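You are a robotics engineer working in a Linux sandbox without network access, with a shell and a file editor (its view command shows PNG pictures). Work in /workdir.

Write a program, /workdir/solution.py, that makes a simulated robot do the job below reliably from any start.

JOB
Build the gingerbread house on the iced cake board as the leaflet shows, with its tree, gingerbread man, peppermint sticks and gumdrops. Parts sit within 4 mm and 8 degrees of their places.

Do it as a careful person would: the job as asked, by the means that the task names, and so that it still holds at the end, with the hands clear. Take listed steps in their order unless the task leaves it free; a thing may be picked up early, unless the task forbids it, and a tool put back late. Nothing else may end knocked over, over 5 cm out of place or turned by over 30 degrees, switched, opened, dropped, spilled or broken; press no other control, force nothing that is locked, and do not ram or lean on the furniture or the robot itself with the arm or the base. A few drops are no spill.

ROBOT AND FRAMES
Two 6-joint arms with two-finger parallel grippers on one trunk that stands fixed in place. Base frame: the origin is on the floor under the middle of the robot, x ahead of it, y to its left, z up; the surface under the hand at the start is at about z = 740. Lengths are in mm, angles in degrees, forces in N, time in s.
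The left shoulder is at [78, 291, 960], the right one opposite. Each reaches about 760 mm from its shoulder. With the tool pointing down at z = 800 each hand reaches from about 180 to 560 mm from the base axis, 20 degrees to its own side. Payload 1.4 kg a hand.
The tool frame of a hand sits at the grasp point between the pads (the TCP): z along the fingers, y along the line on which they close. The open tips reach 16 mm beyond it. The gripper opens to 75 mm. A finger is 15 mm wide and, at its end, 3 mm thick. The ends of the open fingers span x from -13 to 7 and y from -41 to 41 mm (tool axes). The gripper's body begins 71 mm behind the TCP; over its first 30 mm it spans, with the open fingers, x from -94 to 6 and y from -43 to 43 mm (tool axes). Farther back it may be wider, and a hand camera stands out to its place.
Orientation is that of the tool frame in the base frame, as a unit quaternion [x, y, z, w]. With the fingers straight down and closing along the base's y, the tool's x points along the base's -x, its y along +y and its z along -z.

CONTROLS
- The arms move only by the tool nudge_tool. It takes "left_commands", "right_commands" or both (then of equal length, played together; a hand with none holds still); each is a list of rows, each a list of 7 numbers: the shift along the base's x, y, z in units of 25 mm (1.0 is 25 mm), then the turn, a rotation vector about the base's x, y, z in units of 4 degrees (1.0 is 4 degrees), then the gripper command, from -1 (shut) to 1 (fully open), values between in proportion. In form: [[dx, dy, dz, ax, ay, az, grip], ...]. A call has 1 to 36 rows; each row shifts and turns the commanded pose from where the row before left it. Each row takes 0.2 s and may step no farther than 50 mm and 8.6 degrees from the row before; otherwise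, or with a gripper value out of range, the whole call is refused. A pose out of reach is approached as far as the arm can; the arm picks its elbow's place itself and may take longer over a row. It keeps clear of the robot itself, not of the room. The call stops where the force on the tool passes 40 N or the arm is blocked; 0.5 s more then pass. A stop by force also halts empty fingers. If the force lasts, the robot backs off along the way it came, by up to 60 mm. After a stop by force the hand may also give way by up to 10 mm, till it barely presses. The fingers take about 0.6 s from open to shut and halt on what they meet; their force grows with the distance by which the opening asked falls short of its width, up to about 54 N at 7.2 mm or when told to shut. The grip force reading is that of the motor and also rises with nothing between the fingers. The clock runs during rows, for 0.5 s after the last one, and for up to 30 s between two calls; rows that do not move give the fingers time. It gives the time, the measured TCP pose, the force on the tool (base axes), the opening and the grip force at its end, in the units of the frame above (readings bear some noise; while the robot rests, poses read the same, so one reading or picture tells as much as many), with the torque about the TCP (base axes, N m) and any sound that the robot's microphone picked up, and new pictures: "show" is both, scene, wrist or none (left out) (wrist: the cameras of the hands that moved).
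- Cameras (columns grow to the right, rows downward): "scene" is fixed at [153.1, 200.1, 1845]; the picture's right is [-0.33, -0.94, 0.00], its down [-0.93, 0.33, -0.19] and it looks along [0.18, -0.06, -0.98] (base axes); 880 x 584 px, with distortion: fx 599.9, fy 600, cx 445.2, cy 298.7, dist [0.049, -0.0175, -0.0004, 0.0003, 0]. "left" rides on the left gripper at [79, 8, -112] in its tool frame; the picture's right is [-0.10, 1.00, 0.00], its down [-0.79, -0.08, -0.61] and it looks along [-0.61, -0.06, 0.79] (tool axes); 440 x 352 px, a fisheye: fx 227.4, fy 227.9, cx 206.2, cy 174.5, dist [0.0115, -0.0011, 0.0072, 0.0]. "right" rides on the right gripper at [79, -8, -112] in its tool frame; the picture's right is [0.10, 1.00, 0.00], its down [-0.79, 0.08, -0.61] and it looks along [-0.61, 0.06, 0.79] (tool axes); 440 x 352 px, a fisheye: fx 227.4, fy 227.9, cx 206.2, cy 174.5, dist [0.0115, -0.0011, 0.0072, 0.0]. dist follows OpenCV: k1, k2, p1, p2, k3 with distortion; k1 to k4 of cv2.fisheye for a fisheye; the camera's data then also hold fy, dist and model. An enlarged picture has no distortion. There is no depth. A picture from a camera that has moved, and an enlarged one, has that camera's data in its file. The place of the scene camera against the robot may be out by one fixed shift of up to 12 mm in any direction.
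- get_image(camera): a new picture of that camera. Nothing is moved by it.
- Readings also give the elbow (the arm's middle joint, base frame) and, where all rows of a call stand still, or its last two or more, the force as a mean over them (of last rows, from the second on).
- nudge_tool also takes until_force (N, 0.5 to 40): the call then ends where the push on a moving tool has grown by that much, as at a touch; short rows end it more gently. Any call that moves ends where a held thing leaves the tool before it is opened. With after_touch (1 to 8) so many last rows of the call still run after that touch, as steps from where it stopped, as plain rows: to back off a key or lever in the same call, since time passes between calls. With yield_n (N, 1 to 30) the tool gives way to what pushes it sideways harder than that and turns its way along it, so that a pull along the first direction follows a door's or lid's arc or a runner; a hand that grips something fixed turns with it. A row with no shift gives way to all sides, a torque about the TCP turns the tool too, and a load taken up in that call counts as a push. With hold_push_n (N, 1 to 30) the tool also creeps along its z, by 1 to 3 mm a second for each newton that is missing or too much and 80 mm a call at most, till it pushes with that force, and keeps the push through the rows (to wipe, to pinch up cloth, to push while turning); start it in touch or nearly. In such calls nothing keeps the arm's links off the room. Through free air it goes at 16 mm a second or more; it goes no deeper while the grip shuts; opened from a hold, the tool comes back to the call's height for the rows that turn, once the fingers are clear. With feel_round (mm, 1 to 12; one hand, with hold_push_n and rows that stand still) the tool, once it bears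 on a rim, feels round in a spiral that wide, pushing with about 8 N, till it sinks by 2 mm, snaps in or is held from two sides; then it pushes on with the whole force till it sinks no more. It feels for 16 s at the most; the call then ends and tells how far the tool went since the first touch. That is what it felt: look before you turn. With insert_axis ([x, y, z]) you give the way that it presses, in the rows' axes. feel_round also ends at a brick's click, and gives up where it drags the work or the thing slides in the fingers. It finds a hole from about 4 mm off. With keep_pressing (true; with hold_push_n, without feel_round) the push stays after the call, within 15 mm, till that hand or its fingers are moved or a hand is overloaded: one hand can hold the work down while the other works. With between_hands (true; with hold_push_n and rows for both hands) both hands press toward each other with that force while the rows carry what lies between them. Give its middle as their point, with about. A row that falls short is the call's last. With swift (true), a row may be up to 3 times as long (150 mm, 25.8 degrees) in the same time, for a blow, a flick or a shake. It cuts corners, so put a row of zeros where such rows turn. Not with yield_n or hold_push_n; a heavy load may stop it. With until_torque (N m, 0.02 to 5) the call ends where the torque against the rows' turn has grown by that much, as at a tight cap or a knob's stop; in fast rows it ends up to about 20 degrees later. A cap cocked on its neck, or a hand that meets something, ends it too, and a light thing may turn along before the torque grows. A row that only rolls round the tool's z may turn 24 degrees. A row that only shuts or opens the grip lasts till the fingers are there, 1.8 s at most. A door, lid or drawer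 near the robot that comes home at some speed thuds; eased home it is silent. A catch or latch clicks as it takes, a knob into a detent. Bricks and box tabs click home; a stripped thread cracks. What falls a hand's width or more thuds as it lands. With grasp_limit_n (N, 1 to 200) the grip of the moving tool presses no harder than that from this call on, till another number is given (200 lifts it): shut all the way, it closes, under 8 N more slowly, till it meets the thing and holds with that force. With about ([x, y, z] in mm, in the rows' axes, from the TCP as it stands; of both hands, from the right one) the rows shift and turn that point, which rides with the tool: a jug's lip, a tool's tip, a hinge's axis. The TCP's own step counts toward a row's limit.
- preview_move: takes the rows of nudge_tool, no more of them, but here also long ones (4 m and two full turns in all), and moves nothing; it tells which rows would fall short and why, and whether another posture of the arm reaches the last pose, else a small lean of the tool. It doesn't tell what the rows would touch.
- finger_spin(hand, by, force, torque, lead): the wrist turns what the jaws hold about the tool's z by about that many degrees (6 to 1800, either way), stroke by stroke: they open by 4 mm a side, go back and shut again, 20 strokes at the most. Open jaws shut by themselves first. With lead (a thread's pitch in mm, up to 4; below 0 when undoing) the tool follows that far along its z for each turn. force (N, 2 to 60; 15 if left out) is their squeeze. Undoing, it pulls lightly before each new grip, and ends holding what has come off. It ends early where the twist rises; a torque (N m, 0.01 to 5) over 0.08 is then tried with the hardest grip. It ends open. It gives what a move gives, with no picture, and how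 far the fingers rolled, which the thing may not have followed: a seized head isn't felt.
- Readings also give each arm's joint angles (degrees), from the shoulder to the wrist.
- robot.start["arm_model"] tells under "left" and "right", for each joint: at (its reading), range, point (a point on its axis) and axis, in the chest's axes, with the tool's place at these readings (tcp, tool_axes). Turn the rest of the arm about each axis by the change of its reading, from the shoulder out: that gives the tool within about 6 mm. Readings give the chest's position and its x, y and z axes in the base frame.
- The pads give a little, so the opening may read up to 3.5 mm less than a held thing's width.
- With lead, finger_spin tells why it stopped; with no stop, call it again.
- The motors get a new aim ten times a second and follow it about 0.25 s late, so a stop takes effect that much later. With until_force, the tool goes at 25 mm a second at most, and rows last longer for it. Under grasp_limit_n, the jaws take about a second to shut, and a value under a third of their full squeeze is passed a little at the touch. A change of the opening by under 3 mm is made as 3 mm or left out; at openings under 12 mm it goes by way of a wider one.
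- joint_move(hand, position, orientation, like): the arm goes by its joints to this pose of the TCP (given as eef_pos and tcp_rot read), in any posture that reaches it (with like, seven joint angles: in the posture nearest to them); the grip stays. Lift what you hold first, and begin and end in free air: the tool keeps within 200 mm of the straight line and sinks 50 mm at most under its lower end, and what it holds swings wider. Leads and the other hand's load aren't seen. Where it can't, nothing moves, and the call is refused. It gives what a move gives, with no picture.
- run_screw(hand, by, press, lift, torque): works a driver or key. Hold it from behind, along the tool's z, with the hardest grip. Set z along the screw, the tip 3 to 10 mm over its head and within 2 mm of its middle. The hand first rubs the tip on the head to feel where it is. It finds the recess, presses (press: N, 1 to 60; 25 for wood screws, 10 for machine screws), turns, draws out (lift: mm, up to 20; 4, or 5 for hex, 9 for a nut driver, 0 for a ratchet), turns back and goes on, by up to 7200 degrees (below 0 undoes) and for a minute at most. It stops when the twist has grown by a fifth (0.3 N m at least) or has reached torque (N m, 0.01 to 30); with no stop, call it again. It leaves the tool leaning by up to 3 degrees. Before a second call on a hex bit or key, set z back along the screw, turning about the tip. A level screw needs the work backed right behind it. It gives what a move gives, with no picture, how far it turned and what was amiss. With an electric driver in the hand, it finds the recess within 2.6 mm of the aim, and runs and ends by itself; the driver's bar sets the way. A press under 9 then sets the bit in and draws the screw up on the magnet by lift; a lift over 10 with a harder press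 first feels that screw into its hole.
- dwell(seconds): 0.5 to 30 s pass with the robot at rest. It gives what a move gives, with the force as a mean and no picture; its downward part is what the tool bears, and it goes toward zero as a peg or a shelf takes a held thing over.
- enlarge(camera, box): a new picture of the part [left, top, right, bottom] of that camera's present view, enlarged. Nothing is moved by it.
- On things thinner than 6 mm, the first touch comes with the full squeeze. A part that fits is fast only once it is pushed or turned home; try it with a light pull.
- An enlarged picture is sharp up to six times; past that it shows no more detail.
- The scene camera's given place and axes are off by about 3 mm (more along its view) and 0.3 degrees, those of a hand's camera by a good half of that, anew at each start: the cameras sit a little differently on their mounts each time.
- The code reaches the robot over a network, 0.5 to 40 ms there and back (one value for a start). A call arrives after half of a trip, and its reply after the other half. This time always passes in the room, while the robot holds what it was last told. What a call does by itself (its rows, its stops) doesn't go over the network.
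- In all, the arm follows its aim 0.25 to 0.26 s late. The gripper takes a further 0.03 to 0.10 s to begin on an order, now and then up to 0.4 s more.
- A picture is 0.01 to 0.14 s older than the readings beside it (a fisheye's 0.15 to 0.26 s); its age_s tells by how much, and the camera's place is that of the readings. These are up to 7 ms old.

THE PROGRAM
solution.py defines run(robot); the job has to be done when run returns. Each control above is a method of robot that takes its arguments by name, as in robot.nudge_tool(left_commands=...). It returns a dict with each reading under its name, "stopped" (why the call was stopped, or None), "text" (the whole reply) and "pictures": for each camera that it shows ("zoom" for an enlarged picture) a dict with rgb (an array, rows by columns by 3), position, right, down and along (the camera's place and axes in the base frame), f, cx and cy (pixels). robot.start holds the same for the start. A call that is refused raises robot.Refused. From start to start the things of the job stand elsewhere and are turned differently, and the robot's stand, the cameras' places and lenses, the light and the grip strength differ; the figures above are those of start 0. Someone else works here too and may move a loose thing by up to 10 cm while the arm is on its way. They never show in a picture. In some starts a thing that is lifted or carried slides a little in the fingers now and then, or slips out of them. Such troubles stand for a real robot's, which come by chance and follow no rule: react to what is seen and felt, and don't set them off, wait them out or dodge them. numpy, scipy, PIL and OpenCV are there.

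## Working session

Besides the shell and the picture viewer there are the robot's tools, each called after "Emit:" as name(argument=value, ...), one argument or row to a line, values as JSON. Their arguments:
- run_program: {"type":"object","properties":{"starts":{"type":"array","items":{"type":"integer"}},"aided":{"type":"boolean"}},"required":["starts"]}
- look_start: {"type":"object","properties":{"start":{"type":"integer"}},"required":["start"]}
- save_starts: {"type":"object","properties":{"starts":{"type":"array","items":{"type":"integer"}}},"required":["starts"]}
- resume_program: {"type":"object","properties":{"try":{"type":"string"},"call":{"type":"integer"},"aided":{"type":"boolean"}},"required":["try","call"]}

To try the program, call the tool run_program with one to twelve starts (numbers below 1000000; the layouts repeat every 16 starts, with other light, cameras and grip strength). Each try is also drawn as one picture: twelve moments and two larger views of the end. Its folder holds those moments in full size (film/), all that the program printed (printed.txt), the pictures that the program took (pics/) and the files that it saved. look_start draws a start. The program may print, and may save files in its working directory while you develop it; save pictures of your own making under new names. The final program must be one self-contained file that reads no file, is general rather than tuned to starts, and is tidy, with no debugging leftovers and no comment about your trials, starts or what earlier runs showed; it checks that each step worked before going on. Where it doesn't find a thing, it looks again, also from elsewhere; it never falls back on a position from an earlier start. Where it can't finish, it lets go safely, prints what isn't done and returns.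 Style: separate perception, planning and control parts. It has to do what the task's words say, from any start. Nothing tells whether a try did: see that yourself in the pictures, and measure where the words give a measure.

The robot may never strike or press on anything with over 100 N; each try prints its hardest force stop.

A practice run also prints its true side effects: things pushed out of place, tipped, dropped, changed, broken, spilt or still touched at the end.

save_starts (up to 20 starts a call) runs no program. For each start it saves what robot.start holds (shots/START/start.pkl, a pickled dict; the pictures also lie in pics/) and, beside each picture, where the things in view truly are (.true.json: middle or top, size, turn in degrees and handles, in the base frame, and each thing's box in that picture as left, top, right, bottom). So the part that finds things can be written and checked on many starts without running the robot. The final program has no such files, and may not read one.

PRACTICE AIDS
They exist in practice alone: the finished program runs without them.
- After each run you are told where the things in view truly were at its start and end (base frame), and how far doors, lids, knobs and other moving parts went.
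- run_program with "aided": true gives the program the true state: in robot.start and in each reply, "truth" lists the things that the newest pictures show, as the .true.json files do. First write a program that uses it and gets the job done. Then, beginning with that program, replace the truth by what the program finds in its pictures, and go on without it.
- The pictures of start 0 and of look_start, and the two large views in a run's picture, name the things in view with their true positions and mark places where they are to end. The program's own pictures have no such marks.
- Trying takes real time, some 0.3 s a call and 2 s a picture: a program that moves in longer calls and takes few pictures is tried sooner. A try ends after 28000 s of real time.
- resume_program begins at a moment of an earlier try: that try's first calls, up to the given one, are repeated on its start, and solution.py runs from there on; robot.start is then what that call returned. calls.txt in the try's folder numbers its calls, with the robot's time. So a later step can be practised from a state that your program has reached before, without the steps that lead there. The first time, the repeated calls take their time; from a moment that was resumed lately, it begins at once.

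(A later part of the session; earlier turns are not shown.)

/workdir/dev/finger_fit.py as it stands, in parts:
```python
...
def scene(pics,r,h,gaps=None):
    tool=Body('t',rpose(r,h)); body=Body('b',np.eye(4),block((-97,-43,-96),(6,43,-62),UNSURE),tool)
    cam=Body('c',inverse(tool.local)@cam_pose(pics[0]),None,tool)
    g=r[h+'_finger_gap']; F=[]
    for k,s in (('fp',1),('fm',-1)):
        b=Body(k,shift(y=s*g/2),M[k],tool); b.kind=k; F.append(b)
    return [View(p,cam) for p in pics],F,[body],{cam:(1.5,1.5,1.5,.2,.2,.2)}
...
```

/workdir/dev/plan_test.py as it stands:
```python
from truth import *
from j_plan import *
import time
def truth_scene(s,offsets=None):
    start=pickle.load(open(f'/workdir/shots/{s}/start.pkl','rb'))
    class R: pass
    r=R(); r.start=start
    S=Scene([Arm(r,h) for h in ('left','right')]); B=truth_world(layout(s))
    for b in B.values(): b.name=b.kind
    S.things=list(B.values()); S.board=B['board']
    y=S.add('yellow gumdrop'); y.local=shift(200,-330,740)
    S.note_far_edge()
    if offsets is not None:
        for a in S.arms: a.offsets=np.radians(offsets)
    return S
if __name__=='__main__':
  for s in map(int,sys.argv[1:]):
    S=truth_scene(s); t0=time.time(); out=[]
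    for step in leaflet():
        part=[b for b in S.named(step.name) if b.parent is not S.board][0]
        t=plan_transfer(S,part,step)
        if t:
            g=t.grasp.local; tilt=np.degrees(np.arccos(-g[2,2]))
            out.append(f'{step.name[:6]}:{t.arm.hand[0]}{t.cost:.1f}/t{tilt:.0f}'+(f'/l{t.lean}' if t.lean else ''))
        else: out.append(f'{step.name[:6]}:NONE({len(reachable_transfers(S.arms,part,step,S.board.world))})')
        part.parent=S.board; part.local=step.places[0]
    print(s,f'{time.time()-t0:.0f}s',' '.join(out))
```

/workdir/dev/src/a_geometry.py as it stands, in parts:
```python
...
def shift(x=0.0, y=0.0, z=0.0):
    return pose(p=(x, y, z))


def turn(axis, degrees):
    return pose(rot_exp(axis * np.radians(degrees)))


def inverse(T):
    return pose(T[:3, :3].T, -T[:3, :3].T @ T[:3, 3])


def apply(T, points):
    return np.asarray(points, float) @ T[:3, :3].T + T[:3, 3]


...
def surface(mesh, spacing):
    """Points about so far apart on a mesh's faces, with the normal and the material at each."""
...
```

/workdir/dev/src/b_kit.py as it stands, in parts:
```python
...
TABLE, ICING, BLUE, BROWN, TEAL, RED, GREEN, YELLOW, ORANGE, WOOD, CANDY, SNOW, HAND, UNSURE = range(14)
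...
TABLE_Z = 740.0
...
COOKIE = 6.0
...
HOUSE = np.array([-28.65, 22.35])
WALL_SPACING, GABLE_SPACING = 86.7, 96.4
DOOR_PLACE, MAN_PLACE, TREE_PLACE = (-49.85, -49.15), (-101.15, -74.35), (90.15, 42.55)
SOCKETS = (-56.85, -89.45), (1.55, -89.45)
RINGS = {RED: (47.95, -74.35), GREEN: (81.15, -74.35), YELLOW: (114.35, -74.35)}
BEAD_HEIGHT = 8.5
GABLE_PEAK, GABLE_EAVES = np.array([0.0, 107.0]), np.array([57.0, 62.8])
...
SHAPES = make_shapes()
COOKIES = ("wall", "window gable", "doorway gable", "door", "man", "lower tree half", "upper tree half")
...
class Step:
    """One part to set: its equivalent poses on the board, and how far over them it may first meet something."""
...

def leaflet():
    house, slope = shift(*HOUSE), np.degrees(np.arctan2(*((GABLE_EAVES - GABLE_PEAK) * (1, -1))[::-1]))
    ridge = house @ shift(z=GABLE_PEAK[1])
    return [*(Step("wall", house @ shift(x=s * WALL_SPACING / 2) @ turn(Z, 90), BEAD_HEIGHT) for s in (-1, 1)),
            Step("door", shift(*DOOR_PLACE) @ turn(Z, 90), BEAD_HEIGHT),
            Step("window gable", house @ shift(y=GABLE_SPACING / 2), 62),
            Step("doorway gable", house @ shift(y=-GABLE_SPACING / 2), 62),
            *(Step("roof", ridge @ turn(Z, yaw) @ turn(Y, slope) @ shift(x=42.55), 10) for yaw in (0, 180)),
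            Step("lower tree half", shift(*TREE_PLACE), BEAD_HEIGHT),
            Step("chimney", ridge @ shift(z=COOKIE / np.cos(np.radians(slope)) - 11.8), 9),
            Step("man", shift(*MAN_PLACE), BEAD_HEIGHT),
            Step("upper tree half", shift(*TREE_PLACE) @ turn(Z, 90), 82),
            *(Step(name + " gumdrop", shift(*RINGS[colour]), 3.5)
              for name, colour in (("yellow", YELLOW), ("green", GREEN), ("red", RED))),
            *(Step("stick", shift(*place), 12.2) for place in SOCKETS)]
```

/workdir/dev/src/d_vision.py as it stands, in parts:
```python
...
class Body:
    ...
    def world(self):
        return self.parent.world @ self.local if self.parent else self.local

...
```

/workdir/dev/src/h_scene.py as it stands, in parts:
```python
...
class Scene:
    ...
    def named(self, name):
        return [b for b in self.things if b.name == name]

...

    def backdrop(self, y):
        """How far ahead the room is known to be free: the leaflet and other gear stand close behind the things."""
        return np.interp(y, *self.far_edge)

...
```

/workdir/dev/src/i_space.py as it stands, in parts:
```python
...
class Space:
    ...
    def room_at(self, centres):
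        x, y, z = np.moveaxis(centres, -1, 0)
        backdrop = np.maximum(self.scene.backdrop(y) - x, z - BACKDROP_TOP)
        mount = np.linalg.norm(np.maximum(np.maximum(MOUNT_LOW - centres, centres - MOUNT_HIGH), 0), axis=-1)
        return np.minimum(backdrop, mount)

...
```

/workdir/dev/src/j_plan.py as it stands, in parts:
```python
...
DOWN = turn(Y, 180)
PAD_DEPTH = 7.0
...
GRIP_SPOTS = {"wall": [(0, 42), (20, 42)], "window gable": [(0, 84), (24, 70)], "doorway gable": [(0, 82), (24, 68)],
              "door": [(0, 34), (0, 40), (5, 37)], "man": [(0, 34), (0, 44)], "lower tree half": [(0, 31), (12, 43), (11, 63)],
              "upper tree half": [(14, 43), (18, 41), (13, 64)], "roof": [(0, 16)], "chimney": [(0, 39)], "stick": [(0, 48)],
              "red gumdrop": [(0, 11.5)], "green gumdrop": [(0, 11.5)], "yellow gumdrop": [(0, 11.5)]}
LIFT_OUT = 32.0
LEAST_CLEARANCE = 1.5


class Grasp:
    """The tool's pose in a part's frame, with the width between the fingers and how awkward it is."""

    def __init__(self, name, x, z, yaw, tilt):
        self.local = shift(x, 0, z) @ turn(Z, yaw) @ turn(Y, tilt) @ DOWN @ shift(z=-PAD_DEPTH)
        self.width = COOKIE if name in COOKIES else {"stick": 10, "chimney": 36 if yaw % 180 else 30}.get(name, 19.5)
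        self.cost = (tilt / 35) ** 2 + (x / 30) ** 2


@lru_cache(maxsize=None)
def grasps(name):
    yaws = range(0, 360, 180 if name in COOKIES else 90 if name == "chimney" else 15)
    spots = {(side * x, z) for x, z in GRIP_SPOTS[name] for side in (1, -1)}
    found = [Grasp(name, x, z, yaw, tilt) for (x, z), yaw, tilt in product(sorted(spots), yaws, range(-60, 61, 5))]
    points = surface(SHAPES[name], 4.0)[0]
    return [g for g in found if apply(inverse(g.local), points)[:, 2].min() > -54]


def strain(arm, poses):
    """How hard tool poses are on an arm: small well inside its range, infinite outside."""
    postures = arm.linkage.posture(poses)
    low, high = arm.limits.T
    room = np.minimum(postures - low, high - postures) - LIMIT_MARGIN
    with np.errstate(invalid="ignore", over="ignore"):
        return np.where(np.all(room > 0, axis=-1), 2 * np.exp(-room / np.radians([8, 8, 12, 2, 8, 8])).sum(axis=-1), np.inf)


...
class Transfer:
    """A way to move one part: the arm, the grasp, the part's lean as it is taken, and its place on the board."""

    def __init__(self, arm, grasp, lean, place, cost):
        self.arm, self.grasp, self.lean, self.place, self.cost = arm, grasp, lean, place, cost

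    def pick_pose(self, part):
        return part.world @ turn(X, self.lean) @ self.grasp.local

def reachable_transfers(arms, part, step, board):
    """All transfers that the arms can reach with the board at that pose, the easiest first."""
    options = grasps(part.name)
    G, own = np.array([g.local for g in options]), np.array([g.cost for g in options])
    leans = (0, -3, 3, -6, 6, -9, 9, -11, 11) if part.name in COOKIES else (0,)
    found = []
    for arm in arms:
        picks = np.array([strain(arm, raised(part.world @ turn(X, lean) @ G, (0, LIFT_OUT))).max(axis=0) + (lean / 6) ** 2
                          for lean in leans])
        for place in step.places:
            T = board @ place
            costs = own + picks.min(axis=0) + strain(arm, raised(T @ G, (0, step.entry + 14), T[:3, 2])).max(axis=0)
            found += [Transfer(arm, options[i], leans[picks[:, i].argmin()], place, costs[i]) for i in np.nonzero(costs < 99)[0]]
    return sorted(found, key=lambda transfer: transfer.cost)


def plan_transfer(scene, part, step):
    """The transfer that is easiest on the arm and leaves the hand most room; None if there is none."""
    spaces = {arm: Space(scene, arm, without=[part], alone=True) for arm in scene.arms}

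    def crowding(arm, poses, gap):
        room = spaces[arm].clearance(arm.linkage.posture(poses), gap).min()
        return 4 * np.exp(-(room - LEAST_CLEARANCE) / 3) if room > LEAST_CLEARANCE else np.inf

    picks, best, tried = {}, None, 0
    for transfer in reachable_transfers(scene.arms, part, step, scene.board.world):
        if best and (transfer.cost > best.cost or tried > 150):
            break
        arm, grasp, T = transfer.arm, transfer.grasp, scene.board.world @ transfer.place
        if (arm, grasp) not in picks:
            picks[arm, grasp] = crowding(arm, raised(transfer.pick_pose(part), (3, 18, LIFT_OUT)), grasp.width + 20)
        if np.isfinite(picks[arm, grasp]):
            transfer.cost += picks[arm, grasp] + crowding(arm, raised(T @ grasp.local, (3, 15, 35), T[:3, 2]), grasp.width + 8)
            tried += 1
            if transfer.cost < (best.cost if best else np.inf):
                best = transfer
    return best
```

View /tmp/v.png

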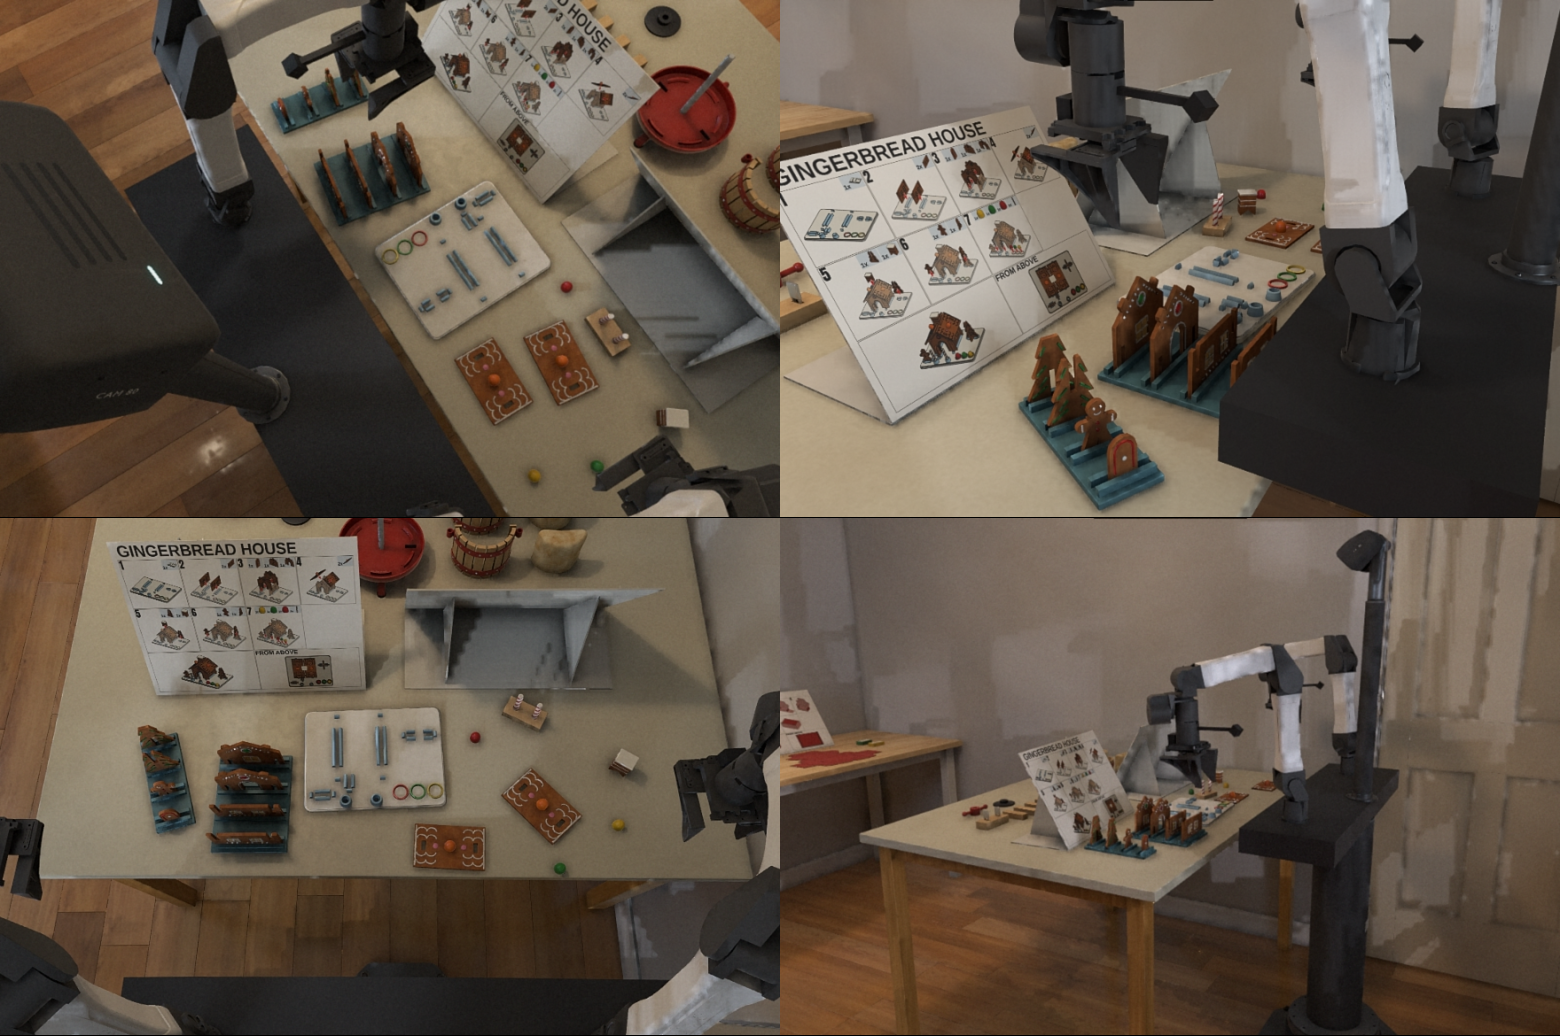

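```bash
cd /workdir/dev; cat > /tmp/p1.py <<'E'
s=open('src/h_scene.py').read()
a=s.index("    def backdrop(self, y):")
s=s[:a]+'''    def loose(self, name):
        return [b for b in self.named(name) if b.parent is not self.board]

    @contextmanager
    def supposing(self, thing, parent, local):
        before = thing.parent, thing.local
        thing.parent, thing.local = parent, local
        try:
            yield
        finally:
            thing.parent, thing.local = before

    def backdrop(self, y, z):
        """How far ahead the room is free: the leaflet leans away behind the things, and other gear stands upright."""
        y_marks, edge, lean = self.far_edge
        return np.interp(y, y_marks, edge) + np.clip(0.5 * (z - TABLE_Z), 0, np.interp(y, y_marks, lean))

    def note_far_edge(self):
        points = np.vstack([apply(b.world, surface(b.mesh, 4.0)[0]) for b in self.things])
        y = np.arange(-700, 701, 20.0)
        beside = np.maximum(np.abs(points[:, 1] - y[:, None]) - 100, 0)
        edge = np.maximum(np.max(points[:, 0] - 0.5 * beside, axis=1) + 30, 495)
        self.far_edge = y, edge, np.clip(y - self.board.world[1, 3] + 40, 30, 110)
'''
open('src/h_scene.py','w').write(s)
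s=open('src/a_geometry.py').read()
s="from contextlib import contextmanager\n"+s
open('src/a_geometry.py','w').write(s)
s=open('src/i_space.py').read()
s=s.replace("self.scene.backdrop(y)","self.scene.backdrop(y, z)")
open('src/i_space.py','w').write(s)
s=open('src/b_kit.py').read()
a=s.index("def leaflet():")
s=s[:a]+'''def leaflet():
    """The steps in their order; those of one group may be done in any order."""
    house, slope = shift(*HOUSE), np.degrees(np.arctan2(*((GABLE_EAVES - GABLE_PEAK) * (1, -1))[::-1]))
    ridge = house @ shift(z=GABLE_PEAK[1])
    return [[Step("wall", house @ shift(x=s * WALL_SPACING / 2) @ turn(Z, 90), BEAD_HEIGHT) for s in (-1, 1)],
            [Step("door", shift(*DOOR_PLACE) @ turn(Z, 90), BEAD_HEIGHT)],
            [Step("window gable", house @ shift(y=GABLE_SPACING / 2), 62)],
            [Step("doorway gable", house @ shift(y=-GABLE_SPACING / 2), 62)],
            [Step("roof", ridge @ turn(Z, yaw) @ turn(Y, slope) @ shift(x=42.55), 10) for yaw in (0, 180)],
            [Step("lower tree half", shift(*TREE_PLACE), BEAD_HEIGHT)],
            [Step("chimney", ridge @ shift(z=COOKIE / np.cos(np.radians(slope)) - 11.8), 9)],
            [Step("man", shift(*MAN_PLACE), BEAD_HEIGHT)],
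            [Step("upper tree half", shift(*TREE_PLACE) @ turn(Z, 90), 82)],
            *([Step(name + " gumdrop", shift(*RINGS[colour]), 3.5)]
              for name, colour in (("yellow", YELLOW), ("green", GREEN), ("red", RED))),
            [Step("stick", shift(*place), 12.2) for place in SOCKETS]]
'''
open('src/b_kit.py','w').write(s)

s=open('src/j_plan.py').read()
a=s.index("class Grasp:"); b=s.index("def strain")
s=s[:a]+'''class Grasp:
    """The tool's pose in a part's frame, with the width between the fingers and how awkward it is."""

    def __init__(self, x, z, yaw, tilt, width, cost=0.0):
        self.local = shift(x, 0, z) @ turn(Z, yaw) @ turn(Y, tilt) @ DOWN @ shift(z=-PAD_DEPTH)
        self.width, self.cost = width, cost + (tilt / 35) ** 2 + (x / 30) ** 2


@lru_cache(maxsize=None)
def grasps(name):
    spots = sorted({(side * x, z) for x, z in GRIP_SPOTS[name] for side in (1, -1)})
    if name in COOKIES:
        widths = {0: COOKIE, 180: COOKIE}
    elif name == "chimney":
        widths = {0: 30, 90: 36, 180: 30, 270: 36}
    else:
        widths = dict.fromkeys(range(0, 360, 15), 10 if name == "stick" else 19.5)
    tilts = range(-60, 61, 5)
    found = [Grasp(x, z, yaw, tilt, widths[yaw]) for (x, z), yaw, tilt in product(spots, widths, tilts)]
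    if name in EDGE_GRIPS:
        found += [Grasp(0, EDGE_GRIPS[name][0], yaw, tilt, EDGE_GRIPS[name][1], 2.5) for yaw, tilt in product((90, 270), tilts)]
    points = surface(SHAPES[name], 4.0)[0]
    return [g for g in found if apply(inverse(g.local), points)[:, 2].min() > -54]


'''+s[b:]
s=s.replace("LIFT_OUT = 32.0",'# A tree half can also be taken edge to edge, by its top branches: their height and span.\nEDGE_GRIPS = dict.fromkeys(("lower tree half", "upper tree half"), (61.5, 35.2))\nLIFT_OUT = 32.0')
s=s.replace("LEAST_CLEARANCE = 1.5","LEAST_CLEARANCE = 1.0")
s=s.replace("""    def __init__(self, arm, grasp, lean, place, cost):
        self.arm, self.grasp, self.lean, self.place, self.cost = arm, grasp, lean, place, cost

    def pick_pose(self, part):
        return part.world @""","""    def __init__(self, part, step, arm, grasp, lean, place, cost):
        self.part, self.step, self.arm, self.grasp, self.lean, self.place, self.cost = part, step, arm, grasp, lean, place, cost

    def pick_pose(self):
        return self.part.world @""").replace("Transfer(arm, options","Transfer(part, step, arm, options").replace("transfer.pick_pose(part)","transfer.pick_pose()")
s+='''

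def plan_group(scene, steps):
    """Transfers for as many of the steps as can be done, in the best order and with the best choice of parts."""
    plans = [[]]
    for step in steps:
        for part in scene.loose(step.name):
            first = plan_transfer(scene, part, step)
            if first:
                with scene.supposing(part, scene.board, first.place):
                    plans.append([first, *plan_group(scene, [s for s in steps if s is not step])])
    return min(plans, key=lambda plan: (-len(plan), sum(transfer.cost for transfer in plan)))
'''
open('src/j_plan.py','w').write(s)
s=open('plan_test.py').read()
a=s.index("if __name__")
s=s[:a]+'''def whole(S):
    out=[]; keep=[(b,b.parent,b.local) for b in S.things]; bad=0; worst=0
    for steps in leaflet():
        plan=plan_group(S,steps)
        for t in plan:
            g=t.grasp.local; tilt=np.degrees(np.arccos(-g[2,2])); worst=max(worst,t.cost-(4 if 'gum' in t.step.name else 0))
            out.append(f'{t.step.name[:3]}:{t.arm.hand[0]}{t.cost:.1f}/{tilt:.0f}'+(f'/l{t.lean}' if t.lean else '')+('E' if t.grasp.width==35.2 else ''))
            t.part.parent=S.board; t.part.local=t.place
        for step in steps:
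            if step not in [t.step for t in plan]:
                out.append(f'{step.name[:3]}:NONE'); part=S.loose(step.name)[0]; part.parent=S.board; part.local=step.places[0]; bad+=1
    for b,p,l in keep: b.parent,b.local=p,l
    return bad,worst,' '.join(out)
if __name__=='__main__':
  for s in map(int,sys.argv[1:]):
    S=truth_scene(s); t0=time.time(); r=whole(S); print(s,f'{time.time()-t0:.0f}s',r[2])
    if r[0] or r[1]>5:
        B=S.board.local
        for dx,dy,a in ((-45,0,0),(-40,20,20),(-40,20,-20),(-40,-20,20),(-40,-20,-20)):
            S.board.local=shift(dx,dy)@B@turn(Z,a); r=whole(S); print('    ',dx,dy,a,r[0],round(r[1],1),[w for w in r[2].split() if 'NONE' in w])
'''
s=s.replace("y.local=shift(200,-330,740)","y.local=shift(260,-350,740)")
open('plan_test.py','w').write(s)
E
python /tmp/p1.py; ./py plan_test.py 0 1 2 3 4 5 6 7 > /tmp/o1 2>&1 & ./py plan_test.py 8 9 10 11 12 13 14 15 > /tmp/o2 2>&1; wait; cat /tmp/o1 /tmp/o2
```

```text
0 13s wal:l1.3/25 wal:l0.4/5 doo:l1.2/15 win:l1.2/25 doo:l0.5/15 roo:r0.3/0 roo:r3.2/50 low:l0.2/5 chi:r0.9/30 man:l0.6/20 upp:l1.6/0/l3 yel:r4.5/10 gre:r4.0/0 red:r4.5/0 sti:r0.8/25 sti:r2.1/40
1 13s wal:l1.1/10 wal:r1.5/40 doo:l1.7/0 win:l0.6/15 doo:l0.4/5 roo:r0.4/5 roo:l2.4/45 low:l0.3/5 chi:r0.9/30 man:l0.4/5 upp:l0.8/0 yel:r4.6/5 gre:r3.9/0 red:r4.7/10 sti:r0.7/20 sti:r1.3/25
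2 7s wal:l0.5/10 wal:l0.2/0 doo:l0.9/5 win:l0.6/5/l3 doo:l0.6/15 roo:l2.3/45 roo:r0.3/0 low:l0.8/20 chi:r0.8/25 man:l0.5/20 upp:l3.2/40 yel:r7.6/35 gre:r5.4/20 red:r6.0/30 sti:r0.8/25 sti:r0.6/20
3 9s wal:l0.5/10 wal:l0.3/0 doo:l1.3/10 win:l0.2/5 doo:l0.7/20 roo:l1.6/35 roo:r0.3/0 low:l0.6/15 chi:r0.7/15 man:l0.6/20 upp:l3.2/40 yel:r8.4/30 gre:r5.4/20 red:r5.0/10 sti:r0.7/20 sti:r0.5/20
4 12s wal:l5.9/0/l-11 wal:r1.2/30 doo:l0.6/5 win:l0.3/5 doo:l0.6/5 roo:l2.0/25 roo:r0.4/5 low:l0.2/0 chi:r0.2/5 man:l1.1/15 upp:l0.9/0 yel:r4.5/5 gre:r3.8/5 red:r3.6/0 sti:r0.1/0 sti:r0.2/5
     -45 0 0 2 1.6 ['wal:NONE', 'man:NONE']
     -40 20 20 0 5.9 []
     -40 20 -20 1 5.9 ['man:NONE']
     -40 -20 20 0 5.8 []
     -40 -20 -20 1 5.8 ['man:NONE']
5 15s wal:r1.2/30 wal:r2.2/20 doo:l1.7/0 win:l0.5/10 doo:l0.4/5 roo:r0.4/5 roo:l2.3/30 low:l0.9/15 chi:r0.5/15 man:l1.8/15 upp:l3.3/40 yel:r4.7/10 gre:r3.8/5 red:r3.8/0 sti:r0.1/0 sti:r0.1/0
6 7s wal:l1.8/35 wal:l1.1/25 doo:l1.5/20 win:NONE doo:l2.0/25 roo:r1.2/25 roo:l0.8/20 low:l5.2/50E chi:r3.7/60 man:l0.7/20 upp:NONE yel:r4.9/5 gre:r4.6/0 red:r5.7/35 sti:r1.3/35 sti:r1.6/40
     -45 0 0 1 5.9 ['upp:NONE']
     -40 20 20 1 5.5 ['upp:NONE']
     -40 20 -20 1 8.4 ['win:NONE']
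     -40 -20 20 1 7.1 ['upp:NONE']
     -40 -20 -20 1 8.7 ['win:NONE']
7 12s wal:l1.3/30 wal:l0.7/15 doo:l1.3/20 win:l4.7/30 doo:l0.8/20 roo:r0.4/0 roo:l2.6/45 low:l5.1/50E chi:r2.5/50 man:l0.5/20 upp:l5.4/50/l3 yel:r4.6/10 gre:r5.5/20 red:r5.6/35 sti:r0.3/5 sti:r0.4/15
     -45 0 0 0 4.6 []
     -40 20 20 0 6.6 []
     -40 20 -20 1 4.1 ['win:NONE']
     -40 -20 20 1 3.9 ['upp:NONE']
     -40 -20 -20 1 4.2 ['win:NONE']
8 11s wal:l1.1/15 wal:l1.3/5/l-3 doo:l1.4/5 win:l1.9/30 doo:l0.4/10 roo:r0.6/5 roo:l1.2/25 low:l1.9/30 chi:r1.7/40 man:l0.6/20 upp:l3.0/40 yel:r4.6/5 gre:r4.0/0 red:r4.1/5 sti:r0.5/20 sti:r0.2/0
9 9s wal:l0.6/5 wal:l0.5/5 doo:l0.9/0 win:l0.1/5 doo:l0.5/15 roo:l2.1/40 roo:r0.3/0 low:l0.7/20 chi:r0.3/15 man:l0.7/20 upp:l2.9/40 yel:r5.0/5 gre:r3.9/0 red:r3.8/0 sti:r0.7/20 sti:r0.7/25
10 8s wal:l0.9/5 wal:l1.5/15 doo:l0.7/5 win:l0.1/0 doo:l0.4/5 roo:l1.3/25 roo:r0.6/10 low:l0.3/5 chi:r1.0/25 man:l0.8/20 upp:l0.9/0 yel:l8.2/50 gre:l3.8/0 red:l3.8/0 sti:r1.2/30 sti:l1.2/30
11 9s wal:l0.7/15 wal:l0.4/0 doo:l3.1/20 win:l0.3/10 doo:l0.9/25 roo:r1.8/35 roo:r0.5/10 low:l0.2/5 chi:r0.4/10 man:l3.9/35 upp:l1.1/0 yel:l7.5/50 gre:NONE red:NONE sti:r0.8/20 sti:r1.1/25
     -45 0 0 0 3.5 []
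     -40 20 20 0 4.6 []
     -40 20 -20 0 4.0 []
     -40 -20 20 0 2.6 []
     -40 -20 -20 0 3.6 []
12 8s wal:l1.6/30 wal:l0.8/20 doo:l1.5/20 win:l5.8/35 doo:l1.1/25 roo:r0.6/10 roo:l2.0/40 low:l5.8/50E chi:r1.4/35 man:l0.6/20 upp:l6.0/50/l3 yel:r4.6/10 gre:r3.7/0 red:r4.1/5 sti:r0.9/25 sti:r0.9/30
     -45 0 0 0 4.8 []
     -40 20 20 0 6.8 []
     -40 20 -20 0 7.9 []
     -40 -20 20 2 1.8 ['low:NONE', 'upp:NONE']
     -40 -20 -20 0 5.9 []
13 17s wal:l0.3/5 wal:l0.5/5 doo:l1.0/5 win:l0.2/0 doo:l0.4/10 roo:l2.5/45 roo:r0.3/0 low:l0.5/15 chi:r0.6/15 man:l0.6/20 upp:l3.1/40 yel:r6.7/20 gre:r5.2/20 red:r4.0/0 sti:r0.6/5 sti:r0.6/20
14 10s wal:l1.0/15 wal:l1.1/10 doo:l1.4/5 win:l4.1/50 doo:l0.4/5 roo:r0.5/5 roo:l2.0/40 low:l3.4/35 chi:r2.2/45 man:l0.3/10 upp:l2.7/40 yel:r4.6/10 gre:r3.9/0 red:r3.8/0 sti:r0.9/25 sti:r0.5/20
15 10s wal:l0.9/25 wal:l0.4/15 doo:l1.6/5 win:l4.5/35/l6 doo:l0.8/20 roo:r0.3/0 roo:r7.0/55 low:l4.7/40E chi:r1.4/30 man:l0.7/20 upp:l4.1/40 yel:r4.5/10 gre:r3.7/0 red:r4.0/5 sti:r0.6/20 sti:r0.7/25
     -45 0 0 1 3.7 ['gre:NONE']
     -40 20 20 0 4.4 []
     -40 20 -20 2 8.0 ['win:NONE', 'gre:NONE']
     -40 -20 20 0 5.8 []
     -40 -20 -20 2 6.9 ['win:NONE', 'gre:NONE']
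```

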